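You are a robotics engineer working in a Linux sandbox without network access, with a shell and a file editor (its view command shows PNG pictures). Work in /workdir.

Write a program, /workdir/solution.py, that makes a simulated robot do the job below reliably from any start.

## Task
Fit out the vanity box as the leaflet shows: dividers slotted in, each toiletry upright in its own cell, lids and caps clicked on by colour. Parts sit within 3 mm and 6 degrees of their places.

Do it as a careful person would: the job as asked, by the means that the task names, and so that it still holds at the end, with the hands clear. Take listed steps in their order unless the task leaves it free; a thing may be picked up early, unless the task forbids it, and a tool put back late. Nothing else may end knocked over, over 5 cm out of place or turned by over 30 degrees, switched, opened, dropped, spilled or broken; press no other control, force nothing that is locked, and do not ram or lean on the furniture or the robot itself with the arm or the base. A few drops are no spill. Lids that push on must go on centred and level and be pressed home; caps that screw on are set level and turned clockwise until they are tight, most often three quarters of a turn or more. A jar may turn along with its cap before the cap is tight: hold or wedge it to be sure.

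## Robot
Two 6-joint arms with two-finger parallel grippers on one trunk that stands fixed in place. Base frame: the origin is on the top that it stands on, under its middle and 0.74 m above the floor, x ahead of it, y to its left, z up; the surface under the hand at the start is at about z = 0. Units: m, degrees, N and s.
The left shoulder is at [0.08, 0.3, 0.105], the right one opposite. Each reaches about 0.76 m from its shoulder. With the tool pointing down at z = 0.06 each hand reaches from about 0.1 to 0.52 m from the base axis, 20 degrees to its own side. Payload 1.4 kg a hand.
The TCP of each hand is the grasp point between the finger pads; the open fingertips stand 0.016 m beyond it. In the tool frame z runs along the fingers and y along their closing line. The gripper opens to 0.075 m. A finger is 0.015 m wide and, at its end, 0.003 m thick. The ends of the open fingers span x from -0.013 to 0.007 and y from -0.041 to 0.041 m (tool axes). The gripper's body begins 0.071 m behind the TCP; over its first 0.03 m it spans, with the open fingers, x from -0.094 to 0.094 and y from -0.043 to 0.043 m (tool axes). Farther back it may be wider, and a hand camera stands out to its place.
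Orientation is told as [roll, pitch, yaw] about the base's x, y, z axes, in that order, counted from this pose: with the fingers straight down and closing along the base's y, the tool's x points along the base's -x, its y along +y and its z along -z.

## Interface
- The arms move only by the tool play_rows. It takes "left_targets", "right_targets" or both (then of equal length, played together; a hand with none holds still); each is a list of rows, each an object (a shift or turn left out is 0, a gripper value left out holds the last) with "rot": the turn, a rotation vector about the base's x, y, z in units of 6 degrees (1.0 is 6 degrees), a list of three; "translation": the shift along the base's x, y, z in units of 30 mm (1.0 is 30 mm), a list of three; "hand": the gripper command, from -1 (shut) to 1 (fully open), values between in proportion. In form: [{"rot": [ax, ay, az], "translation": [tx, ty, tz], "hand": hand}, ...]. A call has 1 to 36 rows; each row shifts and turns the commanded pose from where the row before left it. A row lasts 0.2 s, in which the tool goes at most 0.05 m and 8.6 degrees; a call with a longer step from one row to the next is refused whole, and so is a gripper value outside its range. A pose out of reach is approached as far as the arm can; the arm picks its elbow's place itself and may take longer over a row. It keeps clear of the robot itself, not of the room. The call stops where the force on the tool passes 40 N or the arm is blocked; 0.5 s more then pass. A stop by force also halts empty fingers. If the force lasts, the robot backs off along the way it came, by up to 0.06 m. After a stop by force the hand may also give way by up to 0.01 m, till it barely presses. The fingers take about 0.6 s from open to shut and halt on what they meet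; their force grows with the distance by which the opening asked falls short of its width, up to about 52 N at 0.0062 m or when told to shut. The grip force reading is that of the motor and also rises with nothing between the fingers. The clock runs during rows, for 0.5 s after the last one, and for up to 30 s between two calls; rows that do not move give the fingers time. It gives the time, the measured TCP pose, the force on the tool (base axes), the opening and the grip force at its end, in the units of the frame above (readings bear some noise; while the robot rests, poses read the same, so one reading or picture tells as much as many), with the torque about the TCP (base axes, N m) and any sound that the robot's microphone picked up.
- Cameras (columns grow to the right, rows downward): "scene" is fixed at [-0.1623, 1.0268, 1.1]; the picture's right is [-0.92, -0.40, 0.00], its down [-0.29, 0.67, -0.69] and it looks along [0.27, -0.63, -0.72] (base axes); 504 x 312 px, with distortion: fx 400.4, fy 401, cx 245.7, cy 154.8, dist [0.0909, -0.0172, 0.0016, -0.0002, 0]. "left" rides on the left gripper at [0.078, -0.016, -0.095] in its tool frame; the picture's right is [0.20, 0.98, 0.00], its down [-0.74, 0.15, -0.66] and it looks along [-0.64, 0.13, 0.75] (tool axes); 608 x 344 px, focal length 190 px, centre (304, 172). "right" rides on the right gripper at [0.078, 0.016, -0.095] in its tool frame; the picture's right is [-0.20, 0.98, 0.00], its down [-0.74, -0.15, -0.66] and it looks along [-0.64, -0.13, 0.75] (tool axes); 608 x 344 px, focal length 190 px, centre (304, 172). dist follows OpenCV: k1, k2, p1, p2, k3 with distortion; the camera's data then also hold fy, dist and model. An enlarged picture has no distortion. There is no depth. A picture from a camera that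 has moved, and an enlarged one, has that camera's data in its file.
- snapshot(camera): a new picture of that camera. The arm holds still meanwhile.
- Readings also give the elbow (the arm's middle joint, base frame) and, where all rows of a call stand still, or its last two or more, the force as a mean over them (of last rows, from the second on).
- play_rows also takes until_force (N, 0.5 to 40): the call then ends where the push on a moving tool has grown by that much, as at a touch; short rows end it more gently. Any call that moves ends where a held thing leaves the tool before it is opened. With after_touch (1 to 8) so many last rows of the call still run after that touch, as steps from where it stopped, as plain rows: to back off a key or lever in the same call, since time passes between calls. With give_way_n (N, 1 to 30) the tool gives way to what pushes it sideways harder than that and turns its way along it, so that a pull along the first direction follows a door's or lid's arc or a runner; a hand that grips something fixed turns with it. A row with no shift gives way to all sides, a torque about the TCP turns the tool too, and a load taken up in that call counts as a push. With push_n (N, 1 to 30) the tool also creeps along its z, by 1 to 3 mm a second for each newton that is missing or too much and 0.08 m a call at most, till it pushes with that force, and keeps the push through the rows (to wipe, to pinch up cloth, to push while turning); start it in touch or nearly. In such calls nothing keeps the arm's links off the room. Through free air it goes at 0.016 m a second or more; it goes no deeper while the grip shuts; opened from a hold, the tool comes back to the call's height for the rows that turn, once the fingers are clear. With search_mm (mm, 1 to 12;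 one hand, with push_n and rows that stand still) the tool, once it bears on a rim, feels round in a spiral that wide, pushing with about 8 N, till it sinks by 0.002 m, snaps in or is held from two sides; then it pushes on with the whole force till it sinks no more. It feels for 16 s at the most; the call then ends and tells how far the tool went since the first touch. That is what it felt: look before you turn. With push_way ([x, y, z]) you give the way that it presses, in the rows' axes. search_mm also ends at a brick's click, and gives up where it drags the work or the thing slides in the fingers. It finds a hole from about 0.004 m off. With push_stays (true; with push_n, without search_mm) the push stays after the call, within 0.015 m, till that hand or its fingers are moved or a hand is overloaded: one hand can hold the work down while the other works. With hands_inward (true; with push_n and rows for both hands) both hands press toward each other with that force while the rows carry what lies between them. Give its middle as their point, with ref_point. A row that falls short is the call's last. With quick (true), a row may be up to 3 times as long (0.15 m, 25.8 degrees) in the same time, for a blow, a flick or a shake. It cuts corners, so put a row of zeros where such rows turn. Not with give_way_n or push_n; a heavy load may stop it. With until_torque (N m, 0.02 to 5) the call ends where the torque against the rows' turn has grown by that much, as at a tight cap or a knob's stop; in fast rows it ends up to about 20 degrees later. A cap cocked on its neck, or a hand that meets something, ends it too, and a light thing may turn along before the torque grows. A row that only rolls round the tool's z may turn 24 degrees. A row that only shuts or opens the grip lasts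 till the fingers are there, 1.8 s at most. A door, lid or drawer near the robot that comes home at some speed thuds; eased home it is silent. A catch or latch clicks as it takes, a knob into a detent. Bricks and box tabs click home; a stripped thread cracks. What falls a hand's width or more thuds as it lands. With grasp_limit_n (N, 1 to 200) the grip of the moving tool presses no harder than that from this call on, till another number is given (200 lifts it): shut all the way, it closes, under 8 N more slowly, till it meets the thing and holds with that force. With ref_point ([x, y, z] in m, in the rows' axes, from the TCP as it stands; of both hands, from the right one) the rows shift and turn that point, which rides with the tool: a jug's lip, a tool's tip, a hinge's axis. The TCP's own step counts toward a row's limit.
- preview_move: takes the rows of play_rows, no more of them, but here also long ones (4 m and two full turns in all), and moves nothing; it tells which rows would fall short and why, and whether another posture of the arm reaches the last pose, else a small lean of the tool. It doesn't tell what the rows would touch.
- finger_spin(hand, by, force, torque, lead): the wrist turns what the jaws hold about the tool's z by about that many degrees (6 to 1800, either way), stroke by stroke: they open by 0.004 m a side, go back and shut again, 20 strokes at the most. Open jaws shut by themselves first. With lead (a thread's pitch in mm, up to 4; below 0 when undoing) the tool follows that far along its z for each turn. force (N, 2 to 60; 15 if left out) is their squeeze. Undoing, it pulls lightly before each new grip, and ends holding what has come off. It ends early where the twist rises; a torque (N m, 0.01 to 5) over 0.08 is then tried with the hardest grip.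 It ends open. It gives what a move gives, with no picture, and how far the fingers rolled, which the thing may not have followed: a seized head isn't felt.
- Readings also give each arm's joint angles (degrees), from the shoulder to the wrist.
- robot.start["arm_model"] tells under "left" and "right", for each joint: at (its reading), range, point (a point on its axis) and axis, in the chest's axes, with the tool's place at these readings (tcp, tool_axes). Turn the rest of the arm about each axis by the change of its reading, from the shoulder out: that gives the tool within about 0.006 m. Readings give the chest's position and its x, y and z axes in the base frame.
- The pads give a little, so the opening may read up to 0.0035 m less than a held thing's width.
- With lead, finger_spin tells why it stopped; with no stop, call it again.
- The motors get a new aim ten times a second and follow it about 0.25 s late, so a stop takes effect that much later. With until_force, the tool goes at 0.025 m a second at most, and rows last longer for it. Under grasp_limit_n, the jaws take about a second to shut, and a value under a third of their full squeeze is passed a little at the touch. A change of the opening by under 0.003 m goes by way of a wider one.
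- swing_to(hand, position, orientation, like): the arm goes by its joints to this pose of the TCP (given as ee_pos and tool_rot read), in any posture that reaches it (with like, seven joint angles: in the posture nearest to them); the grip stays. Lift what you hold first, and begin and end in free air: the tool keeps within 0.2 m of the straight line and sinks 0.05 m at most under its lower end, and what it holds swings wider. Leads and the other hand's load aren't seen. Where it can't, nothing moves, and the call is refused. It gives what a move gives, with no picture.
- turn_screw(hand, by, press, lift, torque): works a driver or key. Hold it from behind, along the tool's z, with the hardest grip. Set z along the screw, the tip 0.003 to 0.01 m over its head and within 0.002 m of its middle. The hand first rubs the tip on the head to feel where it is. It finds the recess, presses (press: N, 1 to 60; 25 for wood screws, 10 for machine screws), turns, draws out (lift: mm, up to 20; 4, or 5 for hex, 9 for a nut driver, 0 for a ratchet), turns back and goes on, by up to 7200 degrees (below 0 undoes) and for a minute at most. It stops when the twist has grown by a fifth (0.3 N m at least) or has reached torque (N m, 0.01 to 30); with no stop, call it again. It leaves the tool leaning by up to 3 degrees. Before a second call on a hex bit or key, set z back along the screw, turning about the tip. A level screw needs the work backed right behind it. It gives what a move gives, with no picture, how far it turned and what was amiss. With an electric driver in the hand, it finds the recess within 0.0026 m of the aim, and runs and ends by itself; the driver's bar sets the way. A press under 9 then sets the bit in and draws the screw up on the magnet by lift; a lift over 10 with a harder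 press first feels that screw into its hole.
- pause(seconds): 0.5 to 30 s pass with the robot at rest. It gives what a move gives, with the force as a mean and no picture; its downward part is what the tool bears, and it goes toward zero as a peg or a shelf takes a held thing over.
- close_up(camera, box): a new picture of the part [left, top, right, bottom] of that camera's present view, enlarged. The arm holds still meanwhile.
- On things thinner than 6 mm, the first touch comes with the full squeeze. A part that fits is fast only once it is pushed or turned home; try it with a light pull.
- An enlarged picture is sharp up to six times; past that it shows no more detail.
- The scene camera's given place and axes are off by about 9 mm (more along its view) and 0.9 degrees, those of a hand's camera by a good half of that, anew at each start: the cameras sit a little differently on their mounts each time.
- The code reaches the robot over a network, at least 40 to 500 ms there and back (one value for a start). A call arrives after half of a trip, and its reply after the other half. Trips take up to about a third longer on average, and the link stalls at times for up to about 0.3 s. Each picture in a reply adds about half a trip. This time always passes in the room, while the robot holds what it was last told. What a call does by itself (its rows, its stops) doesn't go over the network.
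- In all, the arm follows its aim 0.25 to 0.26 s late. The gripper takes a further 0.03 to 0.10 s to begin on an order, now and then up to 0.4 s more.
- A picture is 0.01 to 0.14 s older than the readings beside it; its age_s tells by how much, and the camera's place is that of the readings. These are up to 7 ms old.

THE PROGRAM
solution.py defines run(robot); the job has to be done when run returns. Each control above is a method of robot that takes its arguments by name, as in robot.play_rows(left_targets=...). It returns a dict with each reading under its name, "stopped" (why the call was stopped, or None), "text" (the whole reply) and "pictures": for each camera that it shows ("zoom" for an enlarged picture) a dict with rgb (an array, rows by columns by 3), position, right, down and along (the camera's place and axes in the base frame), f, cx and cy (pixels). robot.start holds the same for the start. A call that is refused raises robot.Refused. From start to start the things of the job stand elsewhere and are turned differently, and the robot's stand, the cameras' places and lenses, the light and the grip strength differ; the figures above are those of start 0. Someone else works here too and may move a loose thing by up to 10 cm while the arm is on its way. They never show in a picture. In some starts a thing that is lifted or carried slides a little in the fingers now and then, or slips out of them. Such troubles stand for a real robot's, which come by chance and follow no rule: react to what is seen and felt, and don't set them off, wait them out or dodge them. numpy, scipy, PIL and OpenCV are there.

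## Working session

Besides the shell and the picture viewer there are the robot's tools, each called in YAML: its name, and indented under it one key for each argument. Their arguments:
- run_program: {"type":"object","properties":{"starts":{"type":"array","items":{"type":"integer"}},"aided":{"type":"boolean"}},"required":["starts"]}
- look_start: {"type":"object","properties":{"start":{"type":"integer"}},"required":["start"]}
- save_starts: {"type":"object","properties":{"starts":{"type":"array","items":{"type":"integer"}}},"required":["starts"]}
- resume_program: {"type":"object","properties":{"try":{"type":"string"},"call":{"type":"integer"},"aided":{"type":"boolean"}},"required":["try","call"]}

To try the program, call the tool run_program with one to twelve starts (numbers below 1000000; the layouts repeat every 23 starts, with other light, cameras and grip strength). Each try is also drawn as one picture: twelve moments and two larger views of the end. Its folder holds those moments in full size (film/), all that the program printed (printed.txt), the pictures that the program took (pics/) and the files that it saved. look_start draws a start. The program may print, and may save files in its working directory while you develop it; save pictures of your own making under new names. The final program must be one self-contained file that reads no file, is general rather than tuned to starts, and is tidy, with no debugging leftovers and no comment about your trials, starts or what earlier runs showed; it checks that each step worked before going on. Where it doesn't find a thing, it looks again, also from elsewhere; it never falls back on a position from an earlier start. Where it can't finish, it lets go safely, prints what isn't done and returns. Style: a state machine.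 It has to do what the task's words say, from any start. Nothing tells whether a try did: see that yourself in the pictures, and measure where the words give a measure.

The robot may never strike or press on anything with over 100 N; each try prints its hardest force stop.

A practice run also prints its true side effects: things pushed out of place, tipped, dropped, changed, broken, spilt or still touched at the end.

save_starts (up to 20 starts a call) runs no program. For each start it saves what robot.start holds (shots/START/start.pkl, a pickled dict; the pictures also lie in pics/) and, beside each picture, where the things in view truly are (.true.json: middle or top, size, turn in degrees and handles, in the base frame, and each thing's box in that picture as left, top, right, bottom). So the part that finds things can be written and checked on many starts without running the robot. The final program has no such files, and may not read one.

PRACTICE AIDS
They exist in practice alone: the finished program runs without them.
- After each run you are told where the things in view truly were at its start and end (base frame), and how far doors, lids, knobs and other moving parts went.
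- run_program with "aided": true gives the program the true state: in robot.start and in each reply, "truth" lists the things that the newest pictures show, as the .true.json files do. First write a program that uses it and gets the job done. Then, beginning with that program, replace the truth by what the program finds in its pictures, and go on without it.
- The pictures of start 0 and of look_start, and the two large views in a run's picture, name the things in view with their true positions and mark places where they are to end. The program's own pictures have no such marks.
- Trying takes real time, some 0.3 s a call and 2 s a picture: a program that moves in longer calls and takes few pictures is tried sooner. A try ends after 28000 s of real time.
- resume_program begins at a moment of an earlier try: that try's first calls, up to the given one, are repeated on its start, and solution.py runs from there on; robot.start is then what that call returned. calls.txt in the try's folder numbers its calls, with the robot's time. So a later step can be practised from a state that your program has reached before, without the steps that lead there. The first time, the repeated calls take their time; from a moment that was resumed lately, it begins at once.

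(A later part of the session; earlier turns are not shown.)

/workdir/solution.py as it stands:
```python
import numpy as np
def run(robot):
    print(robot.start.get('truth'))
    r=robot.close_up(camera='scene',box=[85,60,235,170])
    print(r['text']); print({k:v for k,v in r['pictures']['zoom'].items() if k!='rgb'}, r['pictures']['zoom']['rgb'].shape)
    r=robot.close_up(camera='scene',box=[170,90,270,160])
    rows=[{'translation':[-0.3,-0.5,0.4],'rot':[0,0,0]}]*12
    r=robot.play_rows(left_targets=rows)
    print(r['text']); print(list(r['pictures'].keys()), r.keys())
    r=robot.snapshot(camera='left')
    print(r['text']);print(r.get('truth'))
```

View /workdir/dev/a.png

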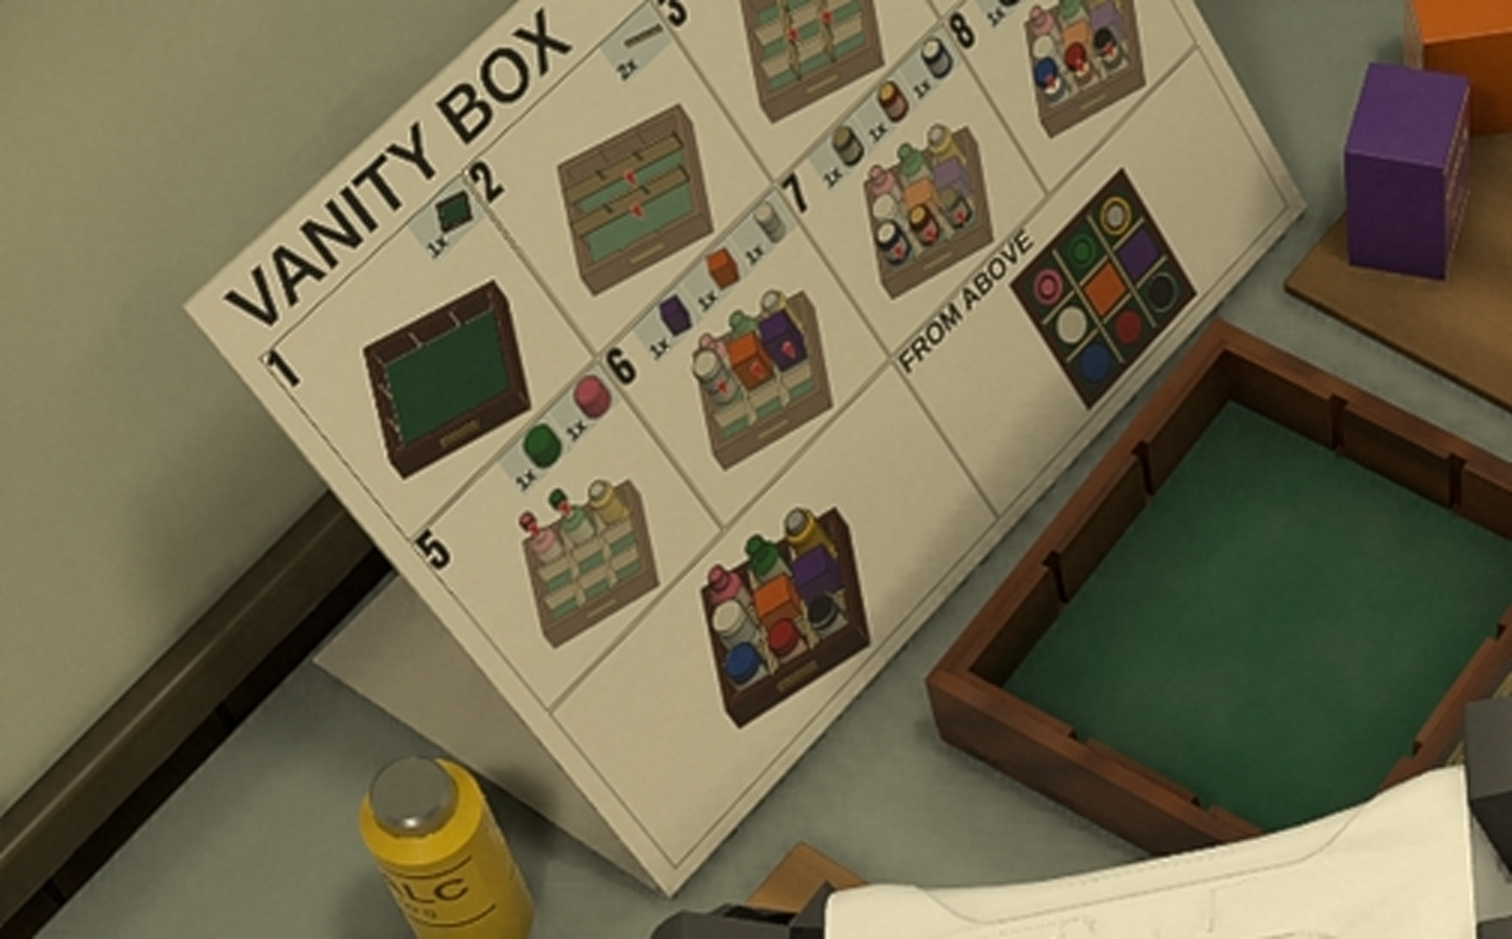

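View /workdir/dev/b.png

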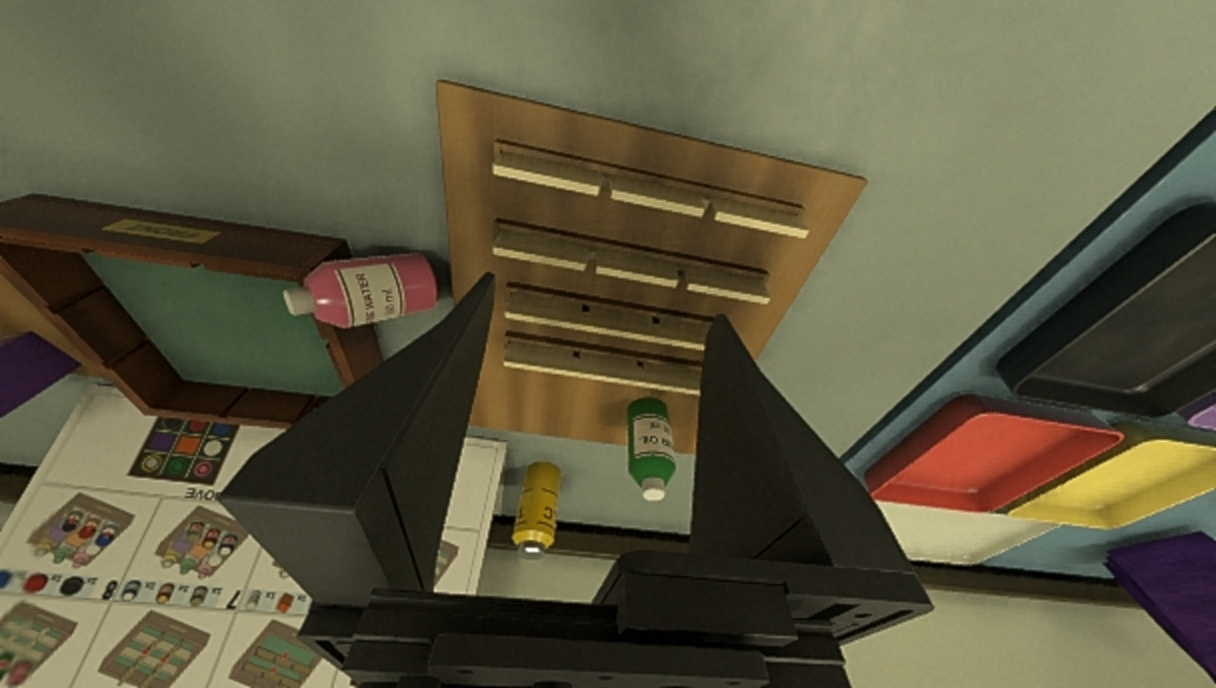

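```bash
cd /workdir
cat > dev/kin.py <<'E'
import numpy as np
from scipy.spatial.transform import Rotation as Rot
DOWN=np.diag([-1.,1.,-1.])
def rx(a):
    c,s=np.cos(a),np.sin(a);return np.array([[1,0,0],[0,c,-s],[0,s,c]])
def ry(a):
    c,s=np.cos(a),np.sin(a);return np.array([[c,0,s],[0,1,0],[-s,0,c]])
def rz(a):
    c,s=np.cos(a),np.sin(a);return np.array([[c,-s,0],[s,c,0],[0,0,1]])
def rpy2R(r): return Rot.from_euler('xyz',r,degrees=True).as_matrix()@DOWN
def R2rpy(R): return Rot.from_matrix(R@DOWN).as_euler('xyz',degrees=True)
L1,L2,OFF,L4,L5,XT=0.264,0.2522,np.radians(13.76),0.074,0.1658,0.044
def fk(side,q):
    s=1 if side=='left' else -1
    q=np.radians(q)
    A=rz(-s*q[0]); b=np.array([0.06,0.3*s,0.105])
    d=lambda a:np.array([np.sin(a),0,np.cos(a)])
    p=np.array([0.02,0,0])+L1*d(q[1])+L2*d(q[1]+q[2]-OFF)
    a=q[1]+q[2]+q[3]
    p=p+L4*d(a)
    R=ry(a)@rx(-s*(q[4]-np.pi/2))@rz(-s*q[5])
    p=p+R@np.array([XT,0,L5])
    return b+A@p,A@R
def ik(side,p,R):
    s=1 if side=='left' else -1
    w=p-R@np.array([XT,0,L5])-np.array([0.06,0.3*s,0.105])
    az=np.arctan2(w[1],w[0]); Rl=rz(-az)@R
    z=Rl[:,2]; a=np.arctan2(z[0],z[2])%(2*np.pi); t=-np.arcsin(np.clip(z[1],-1,1))
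    M=(ry(a)@rx(t)).T@Rl; r6=np.arctan2(M[1,0],M[0,0])
    u=np.hypot(w[0],w[1])-0.02-L4*np.sin(a); v=w[2]-L4*np.cos(a)
    c=(u*u+v*v-L1*L1-L2*L2)/(2*L1*L2)
    if abs(c)>1: return None
    e=np.arccos(c); q2=np.arctan2(u,v)-np.arctan2(L2*np.sin(e),L1+L2*np.cos(e)); q3=e+OFF
    return np.degrees([-s*az,q2,q3,a-q2-q3,np.pi/2-s*t,-s*r6])
LO=np.array([-148,-88,2,-88,2,-118.]);HI=np.array([173,118,175,88,178,118.])
def ok(q,m=0): return q is not None and (q>LO+m).all() and (q<HI-m).all()
def q6(r,side): 
    q=r[side+'_joint angles']; return np.array(q[:2]+q[3:])
def pose(yaw,tilt,roll=0):
    "yaw: heading the camera looks to; tilt outward"
    return rz(np.radians(yaw))@ry(-np.radians(tilt))@rx(np.radians(roll))@DOWN
E
cd dev; python3 -c "
from kin import *
import pickle
for s in [0,2,14,21]:
  S=pickle.load(open(f'../shots/{s}/start.pkl','rb'))
  for side in ['left','right']:
    q=np.array(S['arm_model'][side]['at']);q=np.delete(q,2)
    p,R=fk(side,q); print(s,side,np.round((p-S[side+'_ee_pos'])*1000,1),R2rpy(R).round(1),S[side+'_tool_rot'],(ik(side,p,R)-q).round(3))
    c=S['pictures'][side]; R=rpy2R(S[side+'_tool_rot']); print('   cam',(R.T@(c['position']-S[side+'_ee_pos'])).round(4),(R.T@np.array([c['right'],c['down'],c['along']]).T).T.round(3).tolist())
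for tilt in [0,10,20,30,45]:
  print(tilt,[ (z,[round(r,2) for r in [min(l),max(l)]] if (l:=[r for r in np.arange(0.05,0.8,0.01) if ok(ik('left',np.array([0.06+r,0.3,z]),pose(0,tilt)),1)]) else None) for z in [0.02,0.06,0.1,0.14,0.18,0.22]])
" | sed 's/np.float64//g'
```

```text
0 left [-0.3 -0.   0.5] [-0.7  0.6  0.2] [-0.7, 0.6, 0.2] [-0.  0. -0. -0.  0.  0.]
   cam [ 0.0784 -0.0161 -0.0943] [[0.205, 0.979, -0.001], [-0.738, 0.154, -0.657], [-0.642, 0.136, 0.754]]
0 right [-0.  -0.1  0.5] [ 0.8  0.7 -0.1] [0.8, 0.7, -0.1] [-0. -0.  0. -0.  0. -0.]
   cam [ 0.0779  0.0144 -0.0945] [[-0.2, 0.98, 0.0], [-0.74, -0.151, -0.656], [-0.643, -0.132, 0.755]]
2 left [0.  0.1 0.6] [-0.2  0.   0.3] [-0.2, 0.0, 0.3] [ 0. -0.  0. -0.  0.  0.]
   cam [ 0.0776 -0.0162 -0.0945] [[0.204, 0.979, 0.0], [-0.739, 0.154, -0.656], [-0.642, 0.134, 0.755]]
2 right [-0.1  0.   0.4] [ 0.5  1.3 -0.3] [0.5, 1.3, -0.3] [ 0. -0.  0. -0.  0.  0.]
   cam [ 0.0777  0.0172 -0.0946] [[-0.202, 0.979, 0.001], [-0.739, -0.152, -0.656], [-0.643, -0.134, 0.754]]
14 left [ 0.1 -0.1  0.6] [-0.7  2.   0. ] [-0.7, 2.0, 0.0] [-0. -0.  0.  0.  0. -0.]
   cam [ 0.078  -0.0161 -0.0943] [[0.202, 0.979, 0.001], [-0.738, 0.153, -0.657], [-0.644, 0.132, 0.754]]
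14 right [-0.   0.   0.3] [-0.6  0.  -0.3] [-0.6, 0.0, -0.3] [ 0.  0. -0.  0.  0.  0.]
   cam [ 0.0776  0.015  -0.0943] [[-0.204, 0.979, 0.001], [-0.738, -0.153, -0.657], [-0.643, -0.135, 0.754]]
21 left [-0.   0.1  0.4] [-0.5  1.8  0.3] [-0.5, 1.8, 0.2] [ 0. -0.  0. -0.  0.  0.]
   cam [ 0.078  -0.0159 -0.0942] [[0.206, 0.979, -0.0], [-0.738, 0.155, -0.657], [-0.643, 0.135, 0.754]]
21 right [-0.1  0.   0.7] [-0.4  0.2 -0.4] [-0.4, 0.2, -0.4] [ 0. -0.  0.  0.  0. -0.]
   cam [ 0.0789  0.0151 -0.0945] [[-0.201, 0.98, -0.002], [-0.738, -0.153, -0.657], [-0.644, -0.131, 0.754]]
0 [(0.02, [(0.05), (0.46)]), (0.06, [(0.05), (0.44)]), (0.1, [(0.05), (0.4)]), (0.14, [(0.1), (0.35)]), (0.18, None), (0.22, None)]
10 [(0.02, [(0.05), (0.5)]), (0.06, [(0.05), (0.49)]), (0.1, [(0.05), (0.47)]), (0.14, [(0.08), (0.43)]), (0.18, [(0.13), (0.38)]), (0.22, None)]
20 [(0.02, [(0.05), (0.55)]), (0.06, [(0.05), (0.53)]), (0.1, [(0.05), (0.52)]), (0.14, [(0.06), (0.49)]), (0.18, [(0.1), (0.46)]), (0.22, [(0.15), (0.41)])]
30 [(0.02, [(0.06), (0.59)]), (0.06, [(0.05), (0.58)]), (0.1, [(0.05), (0.56)]), (0.14, [(0.05), (0.54)]), (0.18, [(0.07), (0.51)]), (0.22, [(0.1), (0.48)])]
45 [(0.02, [(0.13), (0.66)]), (0.06, [(0.11), (0.65)]), (0.1, [(0.09), (0.63)]), (0.14, [(0.09), (0.61)]), (0.18, [(0.09), (0.59)]), (0.22, [(0.09), (0.56)])]
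```

```bash
cd /workdir; cat > dev/x1.py <<'E'
import pickle,time
def run(robot):
    log=[]
    def sw(side,p,R):
        r=robot.swing_to(hand=side,position=list(map(float,p)),orientation=list(map(float,R2rpy(R))))
        e=Rot.from_matrix(rpy2R(r[side+'_tool_rot'])@R.T).as_rotvec(degrees=True)
        print('swing',side,p,'err',np.round((np.array(r[side+'_ee_pos'])-p)*1000,1),e.round(1),'dq',(q6(r,side)-ik(side,np.array(p),R)).round(2),'t',r['t'],r['stopped'],r[side+'_ft_force'])
        return r
    def step(side,d,n=1,**k):
        r=robot.play_rows(**{side+'_targets':[{'translation':[x/30/n for x in d]}]*n},**k)
        print('  step',d,np.round(np.array(r[side+'_ee_pos'])*1000,1),r[side+'_tool_rot'],r[side+'_joint angles'],r['t'],r[side+'_ft_force'])
        return r
    t0=time.time()
    r=sw('left',[0.29,0.1,0.13],pose(-40,10)); print(r['text'])
    step('left',[0,0,0]);step('left',[0,0,0])
    for i in range(6): step('left',[1,0,0])
    for i in range(6): step('left',[-1,0,0])
    for i in range(6): step('left',[0,2,0])
    for i in range(6): step('left',[0,-2,0])
    for i in range(6): step('left',[0,0,2])
    for i in range(6): step('left',[0,0,-2])
    print(time.time()-t0);t0=time.time()
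    r=sw('left',[0.27,0.04,0.13],pose(0,0))
    log.append((r,robot.snapshot(camera='left')))
    print(time.time()-t0);t0=time.time()
    for b in [[152,0,456,172],[100,0,302,114],[300,0,502,114]]:
        log.append((r,robot.close_up(camera='left',box=b)))
    print(time.time()-t0);t0=time.time()
    r=sw('left',[0.30,0.10,0.14],pose(0,0))
    for p,R in [([0.30,-0.14,0.20],pose(90,50)),([0.45,-0.08,0.20],pose(120,50))]:
        try:
            r=sw('right',p,R)
            log.append((r,robot.snapshot(camera='right')))
        except robot.Refused as e: print(e)
    pickle.dump(log,open('log.pkl','wb'))
E
cat dev/kin.py dev/x1.py > solution.py
```

```text
(no output)
```

run_program:
  starts: [9]

```text
start 9: the program ran to its end; ended at 48 s after 48 calls; force stops 0; side effects: none; picture: runs/005_start9/film.png
truly, at the start (base frame, m): vanity box middle [0.287, 0.043, 0.023], turned -92.0 degrees; long divider middle [0.187, 0.346, 0.025], turned -97.0 degrees; short divider middle [0.286, 0.334, 0.025], turned -97.0 degrees; long divider middle [0.237, 0.34, 0.025], turned -97.0 degrees; short divider middle [0.336, 0.329, 0.025], turned -97.0 degrees; rose water bottle middle [0.501, 0.516, 0.021], turned 170.0 degrees; hair oil bottle middle [0.377, 0.334, 0.055], turned 173.0 degrees; talc tin middle [0.373, 0.215, 0.059], turned 120.0 degrees; cotton bud tub middle [0.459, 0.084, 0.04], turned 88.0 degrees; sandal soap carton middle [0.418, -0.143, 0.041], turned -165.0 degrees; henna carton middle [0.577, -0.289, 0.022], turned -94.0 degrees; cold cream pot middle [0.452, -0.354, 0.036], turned -14.0 degrees; balm pot middle [0.482, -0.429, 0.028], turned -75.0 degrees; face clay pot middle [0.33, -0.432, 0.028], turned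 -40.0 degrees; rose water cap middle [0.289, -0.336, 0.018], turned -166.0 degrees; cold cream lid middle [0.249, -0.192, 0.015], turned -31.0 degrees
truly, at the end (base frame, m): vanity box middle [0.287, 0.043, 0.023], turned -92.0 degrees; long divider middle [0.187, 0.346, 0.025], turned -97.0 degrees; short divider middle [0.286, 0.334, 0.025], turned -97.0 degrees; long divider middle [0.237, 0.34, 0.025], turned -97.0 degrees; short divider middle [0.336, 0.329, 0.025], turned -97.0 degrees; rose water bottle middle [0.501, 0.516, 0.021], turned 170.0 degrees; hair oil bottle middle [0.377, 0.334, 0.055], turned 173.0 degrees; talc tin middle [0.3, 0.172, 0.023], turned 89.0 degrees; cotton bud tub middle [0.459, 0.084, 0.04], turned 88.0 degrees; sandal soap carton middle [0.418, -0.143, 0.041], turned -165.0 degrees; henna carton middle [0.577, -0.289, 0.022], turned -94.0 degrees; cold cream pot middle [0.452, -0.354, 0.036], turned -14.0 degrees; balm pot middle [0.482, -0.429, 0.028], turned -75.0 degrees; face clay pot middle [0.33, -0.432, 0.028], turned -40.0 degrees; rose water cap middle [0.289, -0.336, 0.018], turned -166.0 degrees; hair oil cap middle [0.298, -0.265, 0.018], turned -90.0 degrees
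[39.7, 6.6, 0.0, 96.0, 68.0, 89.6, -0.2] 24.3 [1.5, -0.6, 1.0]
  step [0, -2, 0] [288.9 108.4 127.9] [-0.4, -9.4, -39.9] [39.7, 6.6, 0.0, 96.0, 68.0, 89.6, -0.2] 25.3 [0.3, 1.0, -0.4]
  step [0, -2, 0] [288.3 107.  128.4] [-0.4, -9.5, -40.1] [40.0, 6.7, 0.0, 95.9, 68.0, 89.6, -0.1] 26.4 [-2.3, 2.7, -1.8]
  step [0, -2, 0] [287.2 104.9 128.8] [-0.4, -9.6, -40.1] [40.4, 6.7, 0.0, 95.8, 68.0, 89.6, 0.2] 27.4 [-1.9, 3.1, -2.4]
  step [0, -2, 0] [286.8 103.1 129.8] [-0.5, -9.8, -40.2] [40.7, 6.7, 0.0, 95.6, 68.0, 89.6, 0.5] 28.4 [-2.2, 3.2, -1.3]
  step [0, 0, 2] [289.3 101.3 132.7] [-0.5, -10.4, -40.2] [40.6, 6.8, 0.0, 94.8, 68.0, 89.6, 0.5] 29.5 [-3.3, 3.2, -2.7]
  step [0, 0, 2] [289.4 101.  133.8] [-0.5, -10.5, -40.2] [40.7, 6.8, 0.0, 94.5, 68.2, 89.6, 0.5] 30.5 [-3.2, 5.4, -3.6]
  step [0, 0, 2] [290.1 100.8 136.2] [-0.5, -10.6, -40.1] [40.6, 6.8, 0.0, 93.9, 68.6, 89.6, 0.5] 31.6 [-3.5, 2.8, -3.9]
  step [0, 0, 2] [289.5 100.8 137.5] [-0.5, -10.6, -40.2] [40.6, 6.8, 0.0, 93.6, 69.0, 89.6, 0.5] 32.6 [-3.1, 3.4, -2.8]
  step [0, 0, 2] [290.4 100.4 139.8] [-0.5, -10.6, -40.2] [40.6, 7.0, 0.0, 92.9, 69.5, 89.6, 0.5] 33.6 [-3.2, 2.7, -4.0]
  step [0, 0, 2] [289.6 100.9 140.9] [-0.5, -10.4, -40.2] [40.6, 7.0, 0.0, 92.7, 69.9, 89.6, 0.5] 34.7 [-1.7, 2.6, -2.5]
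  step [0, 0, -2] [289.6 100.7 140.8] [-0.5, -10.4, -40.2] [40.7, 7.0, 0.0, 92.7, 69.9, 89.6, 0.5] 35.7 [-1.9, 2.2, -0.9]
  step [0, 0, -2] [289.6 100.7 140.7] [-0.5, -10.4, -40.2] [40.7, 7.0, 0.0, 92.7, 69.9, 89.6, 0.5] 36.8 [0.6, 1.4, 0.9]
  step [0, 0, -2] [289.7 100.5 140.6] [-0.5, -10.5, -40.2] [40.7, 7.0, 0.0, 92.7, 69.9, 89.6, 0.5] 37.8 [0.4, 1.3, 1.1]
  step [0, 0, -2] [289.8 100.3 139. ] [-0.5, -10.5, -40.2] [40.7, 7.0, 0.0, 93.1, 69.4, 89.6, 0.5] 38.8 [0.5, 1.2, 3.4]
  step [0, 0, -2] [289.7 100.4 137. ] [-0.5, -10.5, -40.2] [40.7, 7.0, 0.0, 93.6, 69.0, 89.6, 0.5] 39.9 [0.3, -0.1, 1.2]
  step [0, 0, -2] [289.  101.  133.4] [-0.5, -10.3, -40.2] [40.7, 7.0, 0.0, 94.4, 68.4, 89.6, 0.5] 40.9 [0.1, 0.1, 2.7]
51.73052954673767
swing left [0.27, 0.04, 0.13] err [0.3 1.2 2.1] [-0.8 -0.2 -0.1] dq [-0.37 -0.86  0.54 -0.47 -0.4  -0.37] t 42.2 None [-4.5, 5.4, -3.8]
3.0008010864257812
3.0886642932891846
swing left [0.3, 0.1, 0.14] err [ 2.9 -4.2 -3.6] [-0.3  0.1  0.3] dq [ 0.15  0.94 -0.5  -0.55 -0.3   0.45] t 45.4 None [3.5, -4.2, 0.5]
swing right [0.3, -0.14, 0.2] err [-0.1 -1.2  0.2] [-0.4  0.6 -0.2] dq [-0.22  0.5  -0.76  0.99  0.22 -0.06] t 46.9 None [4.9, -1.0, 2.9]
it found no way there; nothing moved
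```

```bash
cd /workdir; head -48 runs/005_start9/printed.txt | cut -c1-170; ls runs/005_start9 runs/005_start9/pics; python3 -c "
import cv2,numpy as np,glob
f=sorted(glob.glob('runs/005_start9/pics/04*.png'));print(f)
a=[cv2.resize(cv2.imread(x),(912,516),interpolation=cv2.INTER_CUBIC) for x in f]
while len(a)<6:a.append(a[0]*0)
cv2.imwrite('dev/a.png',np.vstack([np.hstack(a[i:i+2]) for i in (0,2,4)]))"; cat runs/005_start9/pics/042_zoom.json
```

```text
swing left [0.29, 0.1, 0.13] err [ 1.4 -0.9 -1.7] [-0.1  0.7  0. ] dq [-0.26  0.82 -0.58  0.36 -0.57 -0.15] t 1.4 None [4.9, -2.8, 2.4]
t: 1.4
left_ee_pos: [0.2914, 0.0991, 0.1283]
left_tool_rot: [-0.5, -9.5, -39.9]
left_ft_force: [4.9, -2.8, 2.4]
left_wrist_torque: [-0.04, 0.06, -0.11]
left_width: 0.075
left_grip_force: 0.0
left_joint angles: [40.7, 8.3, 0.0, 94.1, 68.2, 89.6, 0.8]
left_elbow: [0.1039, 0.262, 0.366]
right_ee_pos: [0.3994, -0.2952, 0.1209]
right_tool_rot: [0.5, 0.8, 0.0]
right_ft_force: [0.6, -0.6, -0.6]
right_wrist_torque: [0.02, 0.0, -0.01]
right_width: 0.075
right_grip_force: 0.0
right_joint angles: [0.5, 25.9, 0.0, 73.8, 81.1, 89.5, 0.5]
right_elbow: [0.195, -0.2991, 0.3429]
chest position: [-0.0001, -0.0001, 0.1051]
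chest axes: [[1.0, 0.0, 0.0], [0.0, 1.0, 0.0], [0.0, 0.0, 1.0]]
  step [0, 0, 0] [291.3  98.9 128.2] [-0.6, -9.5, -39.9] [40.7, 8.3, 0.0, 94.1, 68.2, 89.6, 0.7] 2.4 [3.7, -2.6, 1.5]
  step [0, 0, 0] [291.2  98.9 128.2] [-0.6, -9.5, -39.9] [40.7, 8.3, 0.0, 94.1, 68.2, 89.6, 0.7] 3.5 [3.1, -3.0, 1.4]
  step [1, 0, 0] [291.   99.8 127.6] [-0.6, -9.4, -39.8] [40.6, 8.3, 0.0, 94.3, 68.1, 89.5, 0.7] 4.5 [4.0, -3.1, 3.4]
  step [1, 0, 0] [291.   99.8 127.7] [-0.6, -9.3, -39.8] [40.6, 8.2, 0.0, 94.3, 68.1, 89.5, 0.7] 5.5 [2.6, -1.6, 0.3]
  step [1, 0, 0] [290.9  99.7 127.7] [-0.6, -9.3, -39.9] [40.6, 8.3, 0.0, 94.3, 68.1, 89.6, 0.7] 6.6 [1.5, -1.0, -1.2]
  step [1, 0, 0] [291.5 100.3 127.7] [-0.6, -9.3, -39.7] [40.4, 8.3, 0.0, 94.2, 68.1, 89.5, 0.7] 7.6 [-3.5, 2.1, -3.2]
  step [1, 0, 0] [291.7 100.3 127.5] [-0.6, -9.4, -39.7] [40.4, 8.3, 0.0, 94.2, 68.1, 89.6, 0.7] 8.7 [-1.4, 0.5, -2.1]
  step [1, 0, 0] [292.4 100.1 128.4] [-0.6, -9.5, -39.7] [40.4, 8.3, 0.0, 94.1, 68.1, 89.5, 0.7] 9.7 [0.2, -2.2, 0.3]
  step [-1, 0, 0] [292.1  99.8 128.4] [-0.5, -9.5, -39.7] [40.5, 8.3, 0.0, 94.1, 68.1, 89.6, 0.7] 10.7 [-1.6, 0.1, -1.3]
  step [-1, 0, 0] [292.1  99.8 128.4] [-0.6, -9.5, -39.7] [40.5, 8.3, 0.0, 94.1, 68.1, 89.6, 0.7] 11.8 [0.1, -0.3, 0.2]
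  step [-1, 0, 0] [291.8  99.5 128.4] [-0.5, -9.6, -39.8] [40.5, 8.2, 0.0, 94.1, 68.1, 89.6, 0.7] 12.8 [1.8, -1.6, -0.3]
  step [-1, 0, 0] [291.5  99.6 128.1] [-0.5, -9.5, -39.8] [40.6, 8.2, 0.0, 94.2, 68.1, 89.6, 0.7] 13.9 [3.8, -3.2, 2.9]
  step [-1, 0, 0] [291.   99.  128.1] [-0.5, -9.5, -39.9] [40.7, 8.2, 0.0, 94.2, 68.1, 89.6, 0.7] 14.9 [3.8, -2.0, 2.1]
  step [-1, 0, 0] [291.   99.1 128. ] [-0.5, -9.5, -39.9] [40.7, 8.2, 0.0, 94.2, 68.1, 89.6, 0.7] 15.9 [3.4, -2.0, 2.0]
  step [0, 2, 0] [289.7 100.8 128. ] [-0.5, -9.4, -39.9] [40.6, 7.8, 0.0, 94.6, 68.1, 89.6, 0.7] 17.0 [4.0, -3.2, 1.4]
  step [0, 2, 0] [289.  102.4 127.9] [-0.5, -9.4, -39.8] [40.5, 7.5, 0.0, 95.0, 68.1, 89.6, 0.7] 18.0 [4.3, -4.0, 3.3]
  step [0, 2, 0] [288.9 103.3 127.9] [-0.5, -9.4, -39.8] [40.4, 7.4, 0.0, 95.2, 68.0, 89.6, 0.6] 19.1 [2.5, -3.9, 1.6]
  step [0, 2, 0] [288.5 104.4 128. ] [-0.5, -9.4, -39.7] [40.2, 7.2, 0.0, 95.4, 68.0, 89.6, 0.5] 20.1 [5.0, -5.7, 2.3]
  step [0, 2, 0] [288.6 107.1 127.8] [-0.5, -9.3, -39.7] [39.9, 6.8, 0.0, 95.8, 68.0, 89.6, 0.2] 21.1 [2.4, -3.4, 1.0]
  step [0, 2, 0] [289.6 110.  128.2] [-0.4, -9.4, -39.7] [39.4, 6.6, 0.0, 96.0, 68.0, 89.5, -0.3] 22.2 [3.1, -4.1, 1.3]
  step [0, -2, 0] [289.4 109.4 127.9] [-0.4, -9.4, -39.8] [39.5, 6.6, 0.0, 96.0, 68.0, 89.6, -0.2] 23.2 [2.8, -2.4, 1.2]
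  step [0, -2, 0] [289.2 108.8 127.9] [-0.4, -9.4, -39.9] [39.7, 6.6, 0.0, 96.0, 68.0, 89.6, -0.2] 24.3 [1.5, -0.6, 1.0]
  step [0, -2, 0] [288.9 108.4 127.9] [-0.4, -9.4, -39.9] [39.7, 6.6, 0.0, 96.0, 68.0, 89.6, -0.2] 25.3 [0.3, 1.0, -0.4]
  step [0, -2, 0] [288.3 107.  128.4] [-0.4, -9.5, -40.1] [40.0, 6.7, 0.0, 95.9, 68.0, 89.6, -0.1] 26.4 [-2.3, 2.7, -1.8]
  step [0, -2, 0] [287.2 104.9 128.8] [-0.4, -9.6, -40.1] [40.4, 6.7, 0.0, 95.8, 68.0, 89.6, 0.2] 27.4 [-1.9, 3.1, -2.4]
  step [0, -2, 0] [286.8 103.1 129.8] [-0.5, -9.8, -40.2] [40.7, 6.7, 0.0, 95.6, 68.0, 89.6, 0.5] 28.4 [-2.2, 3.2, -1.3]
  step [0, 0, 2] [289.3 101.3 132.7] [-0.5, -10.4, -40.2] [40.6, 6.8, 0.0, 94.8, 68.0, 89.6, 0.5] 29.5 [-3.3, 3.2, -2.7]
  step [0, 0, 2] [289.4 101.  133.8] [-0.5, -10.5, -40.2] [40.7, 6.8, 0.0, 94.5, 68.2, 89.6, 0.5] 30.5 [-3.2, 5.4, -3.6]
runs/005_start9:
calls.txt
film
film.png
log.pkl
pics
printed.txt
solution.py

runs/005_start9/pics:
000_left.json
000_left.png
000_right.json
000_right.png
000_scene.json
000_scene.png
049_left.json
049_left.png
050_zoom.json
050_zoom.png
051_zoom.json
051_zoom.png
052_zoom.json
052_zoom.png
055_right.json
055_right.png
['runs/005_start9/pics/049_left.png']cat: runs/005_start9/pics/042_zoom.json: No such file or directory
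```

View /workdir/dev/a.png

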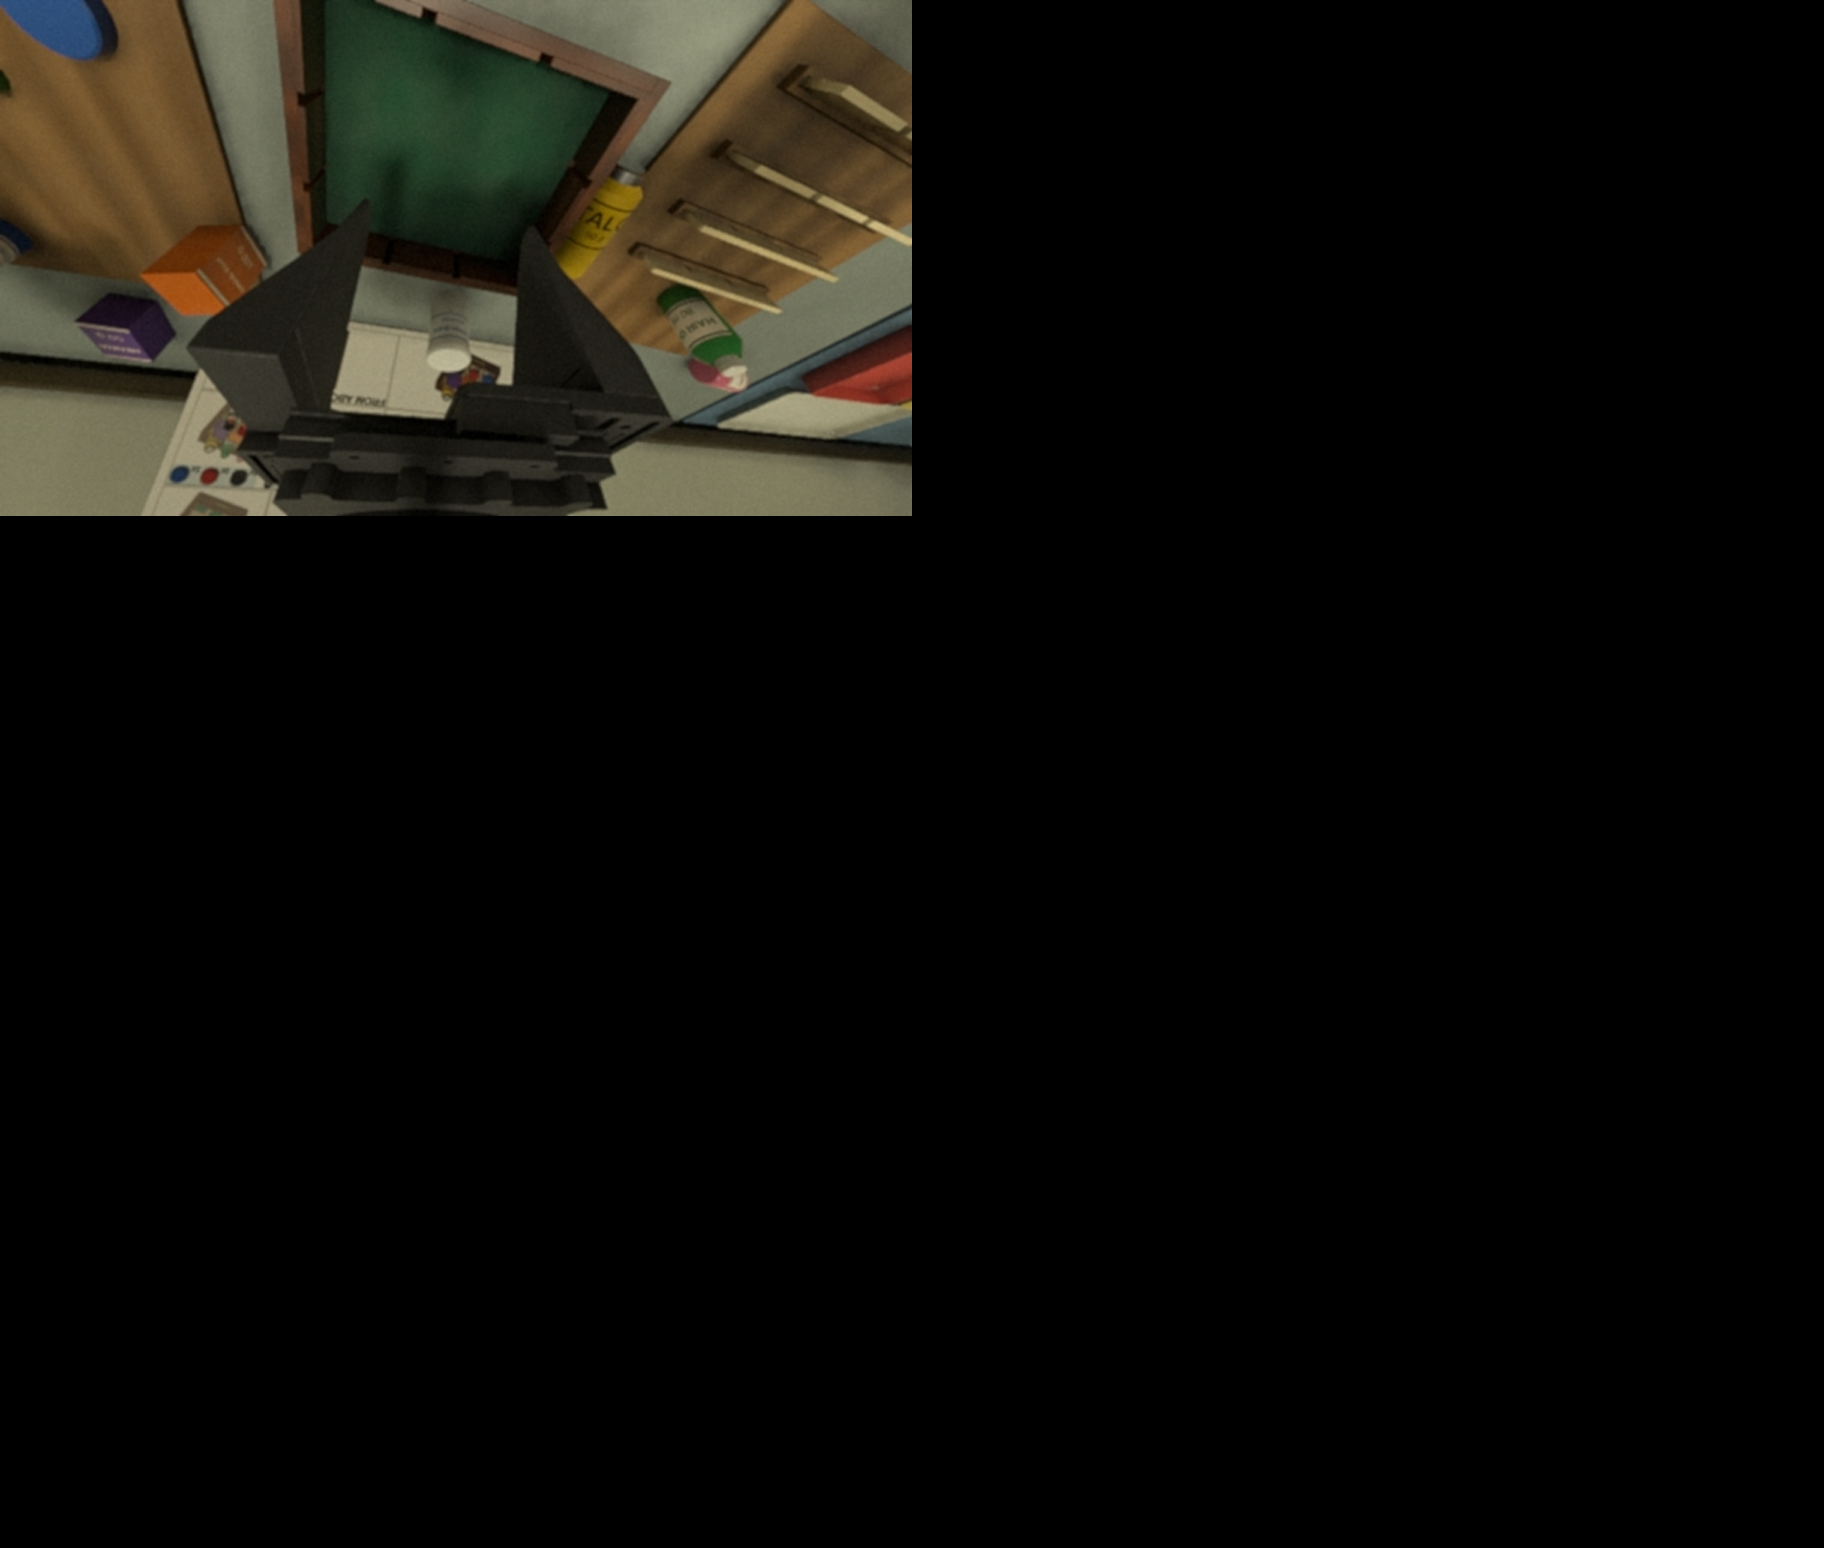

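```bash
cd /workdir; cat > dev/tile.py <<'E'
import cv2,numpy as np,sys
def tile(ims,out='/workdir/dev/a.png',cols=2,scale=1.0,rgb=False):
    ims=[cv2.imread(x) if isinstance(x,str) else (x[:,:,::-1] if rgb else x) for x in ims]
    h,w=ims[0].shape[:2];h,w=int(h*scale),int(w*scale)
    a=[]
    for x in ims:
        k=min(w/x.shape[1],h/x.shape[0]);y=cv2.resize(np.ascontiguousarray(x),None,fx=k,fy=k,interpolation=cv2.INTER_CUBIC if k>1 else cv2.INTER_AREA)[:h,:w]
        z=np.zeros((h,w,3),np.uint8);z[:y.shape[0],:y.shape[1]]=y;a.append(z)
    cols=min(cols,len(a))
    while len(a)%cols:a.append(a[0]*0)
    cv2.imwrite(out,np.vstack([np.hstack(a[i:i+cols]) for i in range(0,len(a),cols)]))
if __name__=='__main__':
    tile(sys.argv[3:],cols=int(sys.argv[1]),scale=float(sys.argv[2]))
E
python3 dev/tile.py 2 1.25 runs/005_start9/pics/05[0125]*.png; cat runs/005_start9/pics/050_zoom.json
```

```text
{"position": [0.1916, 0.0267, 0.226], "right": [-0.2006, 0.9795, -0.0157], "down": [0.7353, 0.1611, 0.6583], "along": [0.6474, 0.1205, -0.7526], "f": 379.8, "cx": 304.0, "cy": 344.0, "age_s": 0.025}
```

View /workdir/dev/a.png

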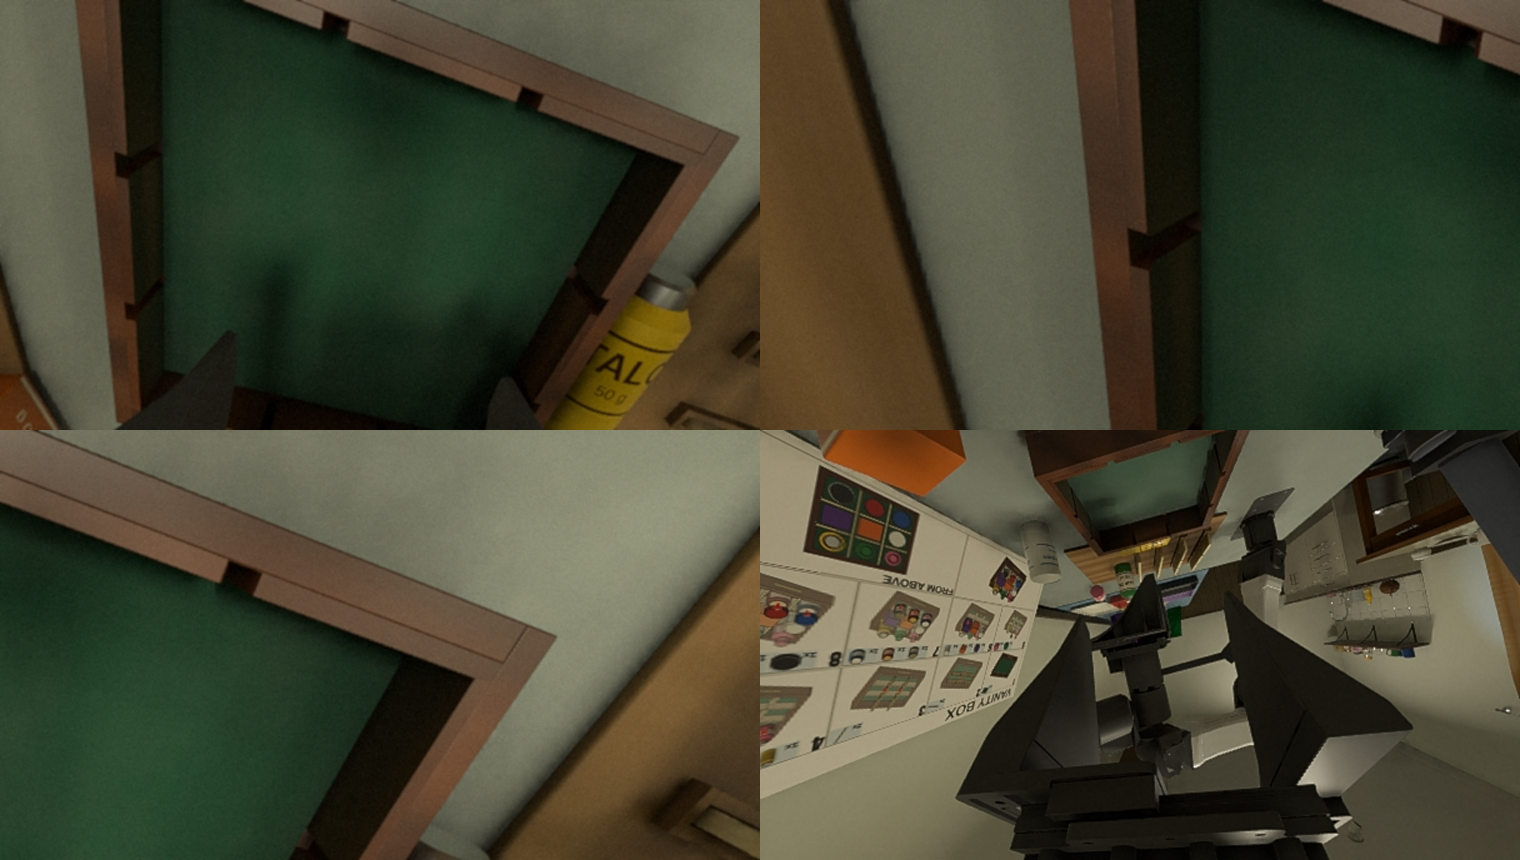

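```bash
cd /workdir; cat > dev/mv.py <<'E'
import pickle,time
class Arm:
    def __init__(s,robot,side):
        s.robot,s.side=robot,side; s.r=robot.start
        s.q=q6(s.r,side); p,R=fk(side,s.q); s.swing(p+[0,0,0.01],R@ry(0.05)) 
    def swing(s,p,R):
        s.r=s.robot.swing_to(hand=s.side,position=list(map(float,p)),orientation=list(map(float,R2rpy(R))))
        s.p,s.R=np.array(p,float),R; s.q=ik(s.side,s.p,R)
    def rows(s,poses,hand=None,**k):
        rows=[]
        for p,R in poses:
            row={'translation':((p-s.p)/0.03).tolist(),'rot':(Rot.from_matrix(R@s.R.T).as_rotvec(degrees=True)/6).tolist()}
            if hand is not None: row['hand']=hand
            rows.append(row); s.p,s.R=p,R
        for i in range(0,len(rows),36):
            s.r=s.robot.play_rows(**{s.side+'_targets':rows[i:i+36]},**k)
            if s.r['stopped'] or 'reach' in s.r['text']: print('STOP',s.r['stopped'],[l for l in s.r['text'].split('\n') if 'reach' in l])
        s.q=ik(s.side,s.p,s.R)
        return s.r
    def line(s,p,R=None,v=0.045,**k):
        p=np.array(p,float); R=s.R if R is None else R
        w=Rot.from_matrix(R@s.R.T).as_rotvec()
        n=int(max(1,np.ceil(np.linalg.norm(p-s.p)/v),np.ceil(np.degrees(np.linalg.norm(w))/8)))
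        return s.rows([(s.p+(p-s.p)*i/n,Rot.from_rotvec(w*i/n).as_matrix()@s.R) for i in range(1,n+1)],**k)
    def joint(s,p,R,**k):
        q=ik(s.side,np.array(p,float),R); assert ok(q),q
        n=1
        while True:
            P=[fk(s.side,s.q+(q-s.q)*i/n) for i in range(n+1)]
            if all(np.linalg.norm(a[0]-b[0])<0.047 and Rot.from_matrix(a[1]@b[1].T).magnitude()<0.145 for a,b in zip(P,P[1:])): break
            n+=1
        return s.rows(P[1:],**k)
E
cat > dev/x2.py <<'E'
def run(robot):
    rng=np.random.default_rng(1)
    box=[t for t in robot.start['truth'] if t['name']=='vanity box'][0]; c=np.array(box['centre'])
    log=[]
    A={s:Arm(robot,s) for s in ['left','right']}
    for side,a in A.items():
        sg=1 if side=='left' else -1
        a.line([0.36,0.3*sg,0.2],pose(0,25))
    print(robot.preview_move(left_targets=[{'translation':[0,0,1]}])['text'])
    for side,a in A.items():
        sg=1 if side=='left' else -1
        n=0
        for _ in range(20000):
            az=np.degrees(np.arctan2(c[1]-0.3*sg,c[0]-0.06))
            R=pose(az+rng.uniform(-100,100),rng.uniform(-15,35),rng.uniform(-25,25))
            p=c+[rng.uniform(-.1,.1),rng.uniform(-.12,.12),rng.uniform(.11,.2)]
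            if not ok(ik(side,p,R),3): continue
            cam=p+R@[0.078,-0.016*sg,-0.095]; d=R.T@(c-cam); d/=np.linalg.norm(d)
            if d@np.array([-0.35,0.1*sg,0.93])<0.96 or cam[2]<0.16 or p[0]>0.36: continue
            a.joint(p,R)
            log.append(dict(side=side,r=a.r,qc=a.q,pic=robot.snapshot(camera=side)['pictures'][side])); n+=1
            if n==24: break
        a.joint([0.3,0.36*sg,0.22],pose(0,30))
    pickle.dump(dict(start=robot.start,log=log),open('log.pkl','wb'))
E
cat dev/kin.py dev/mv.py dev/x2.py > solution.py
```

```text
(no output)
```

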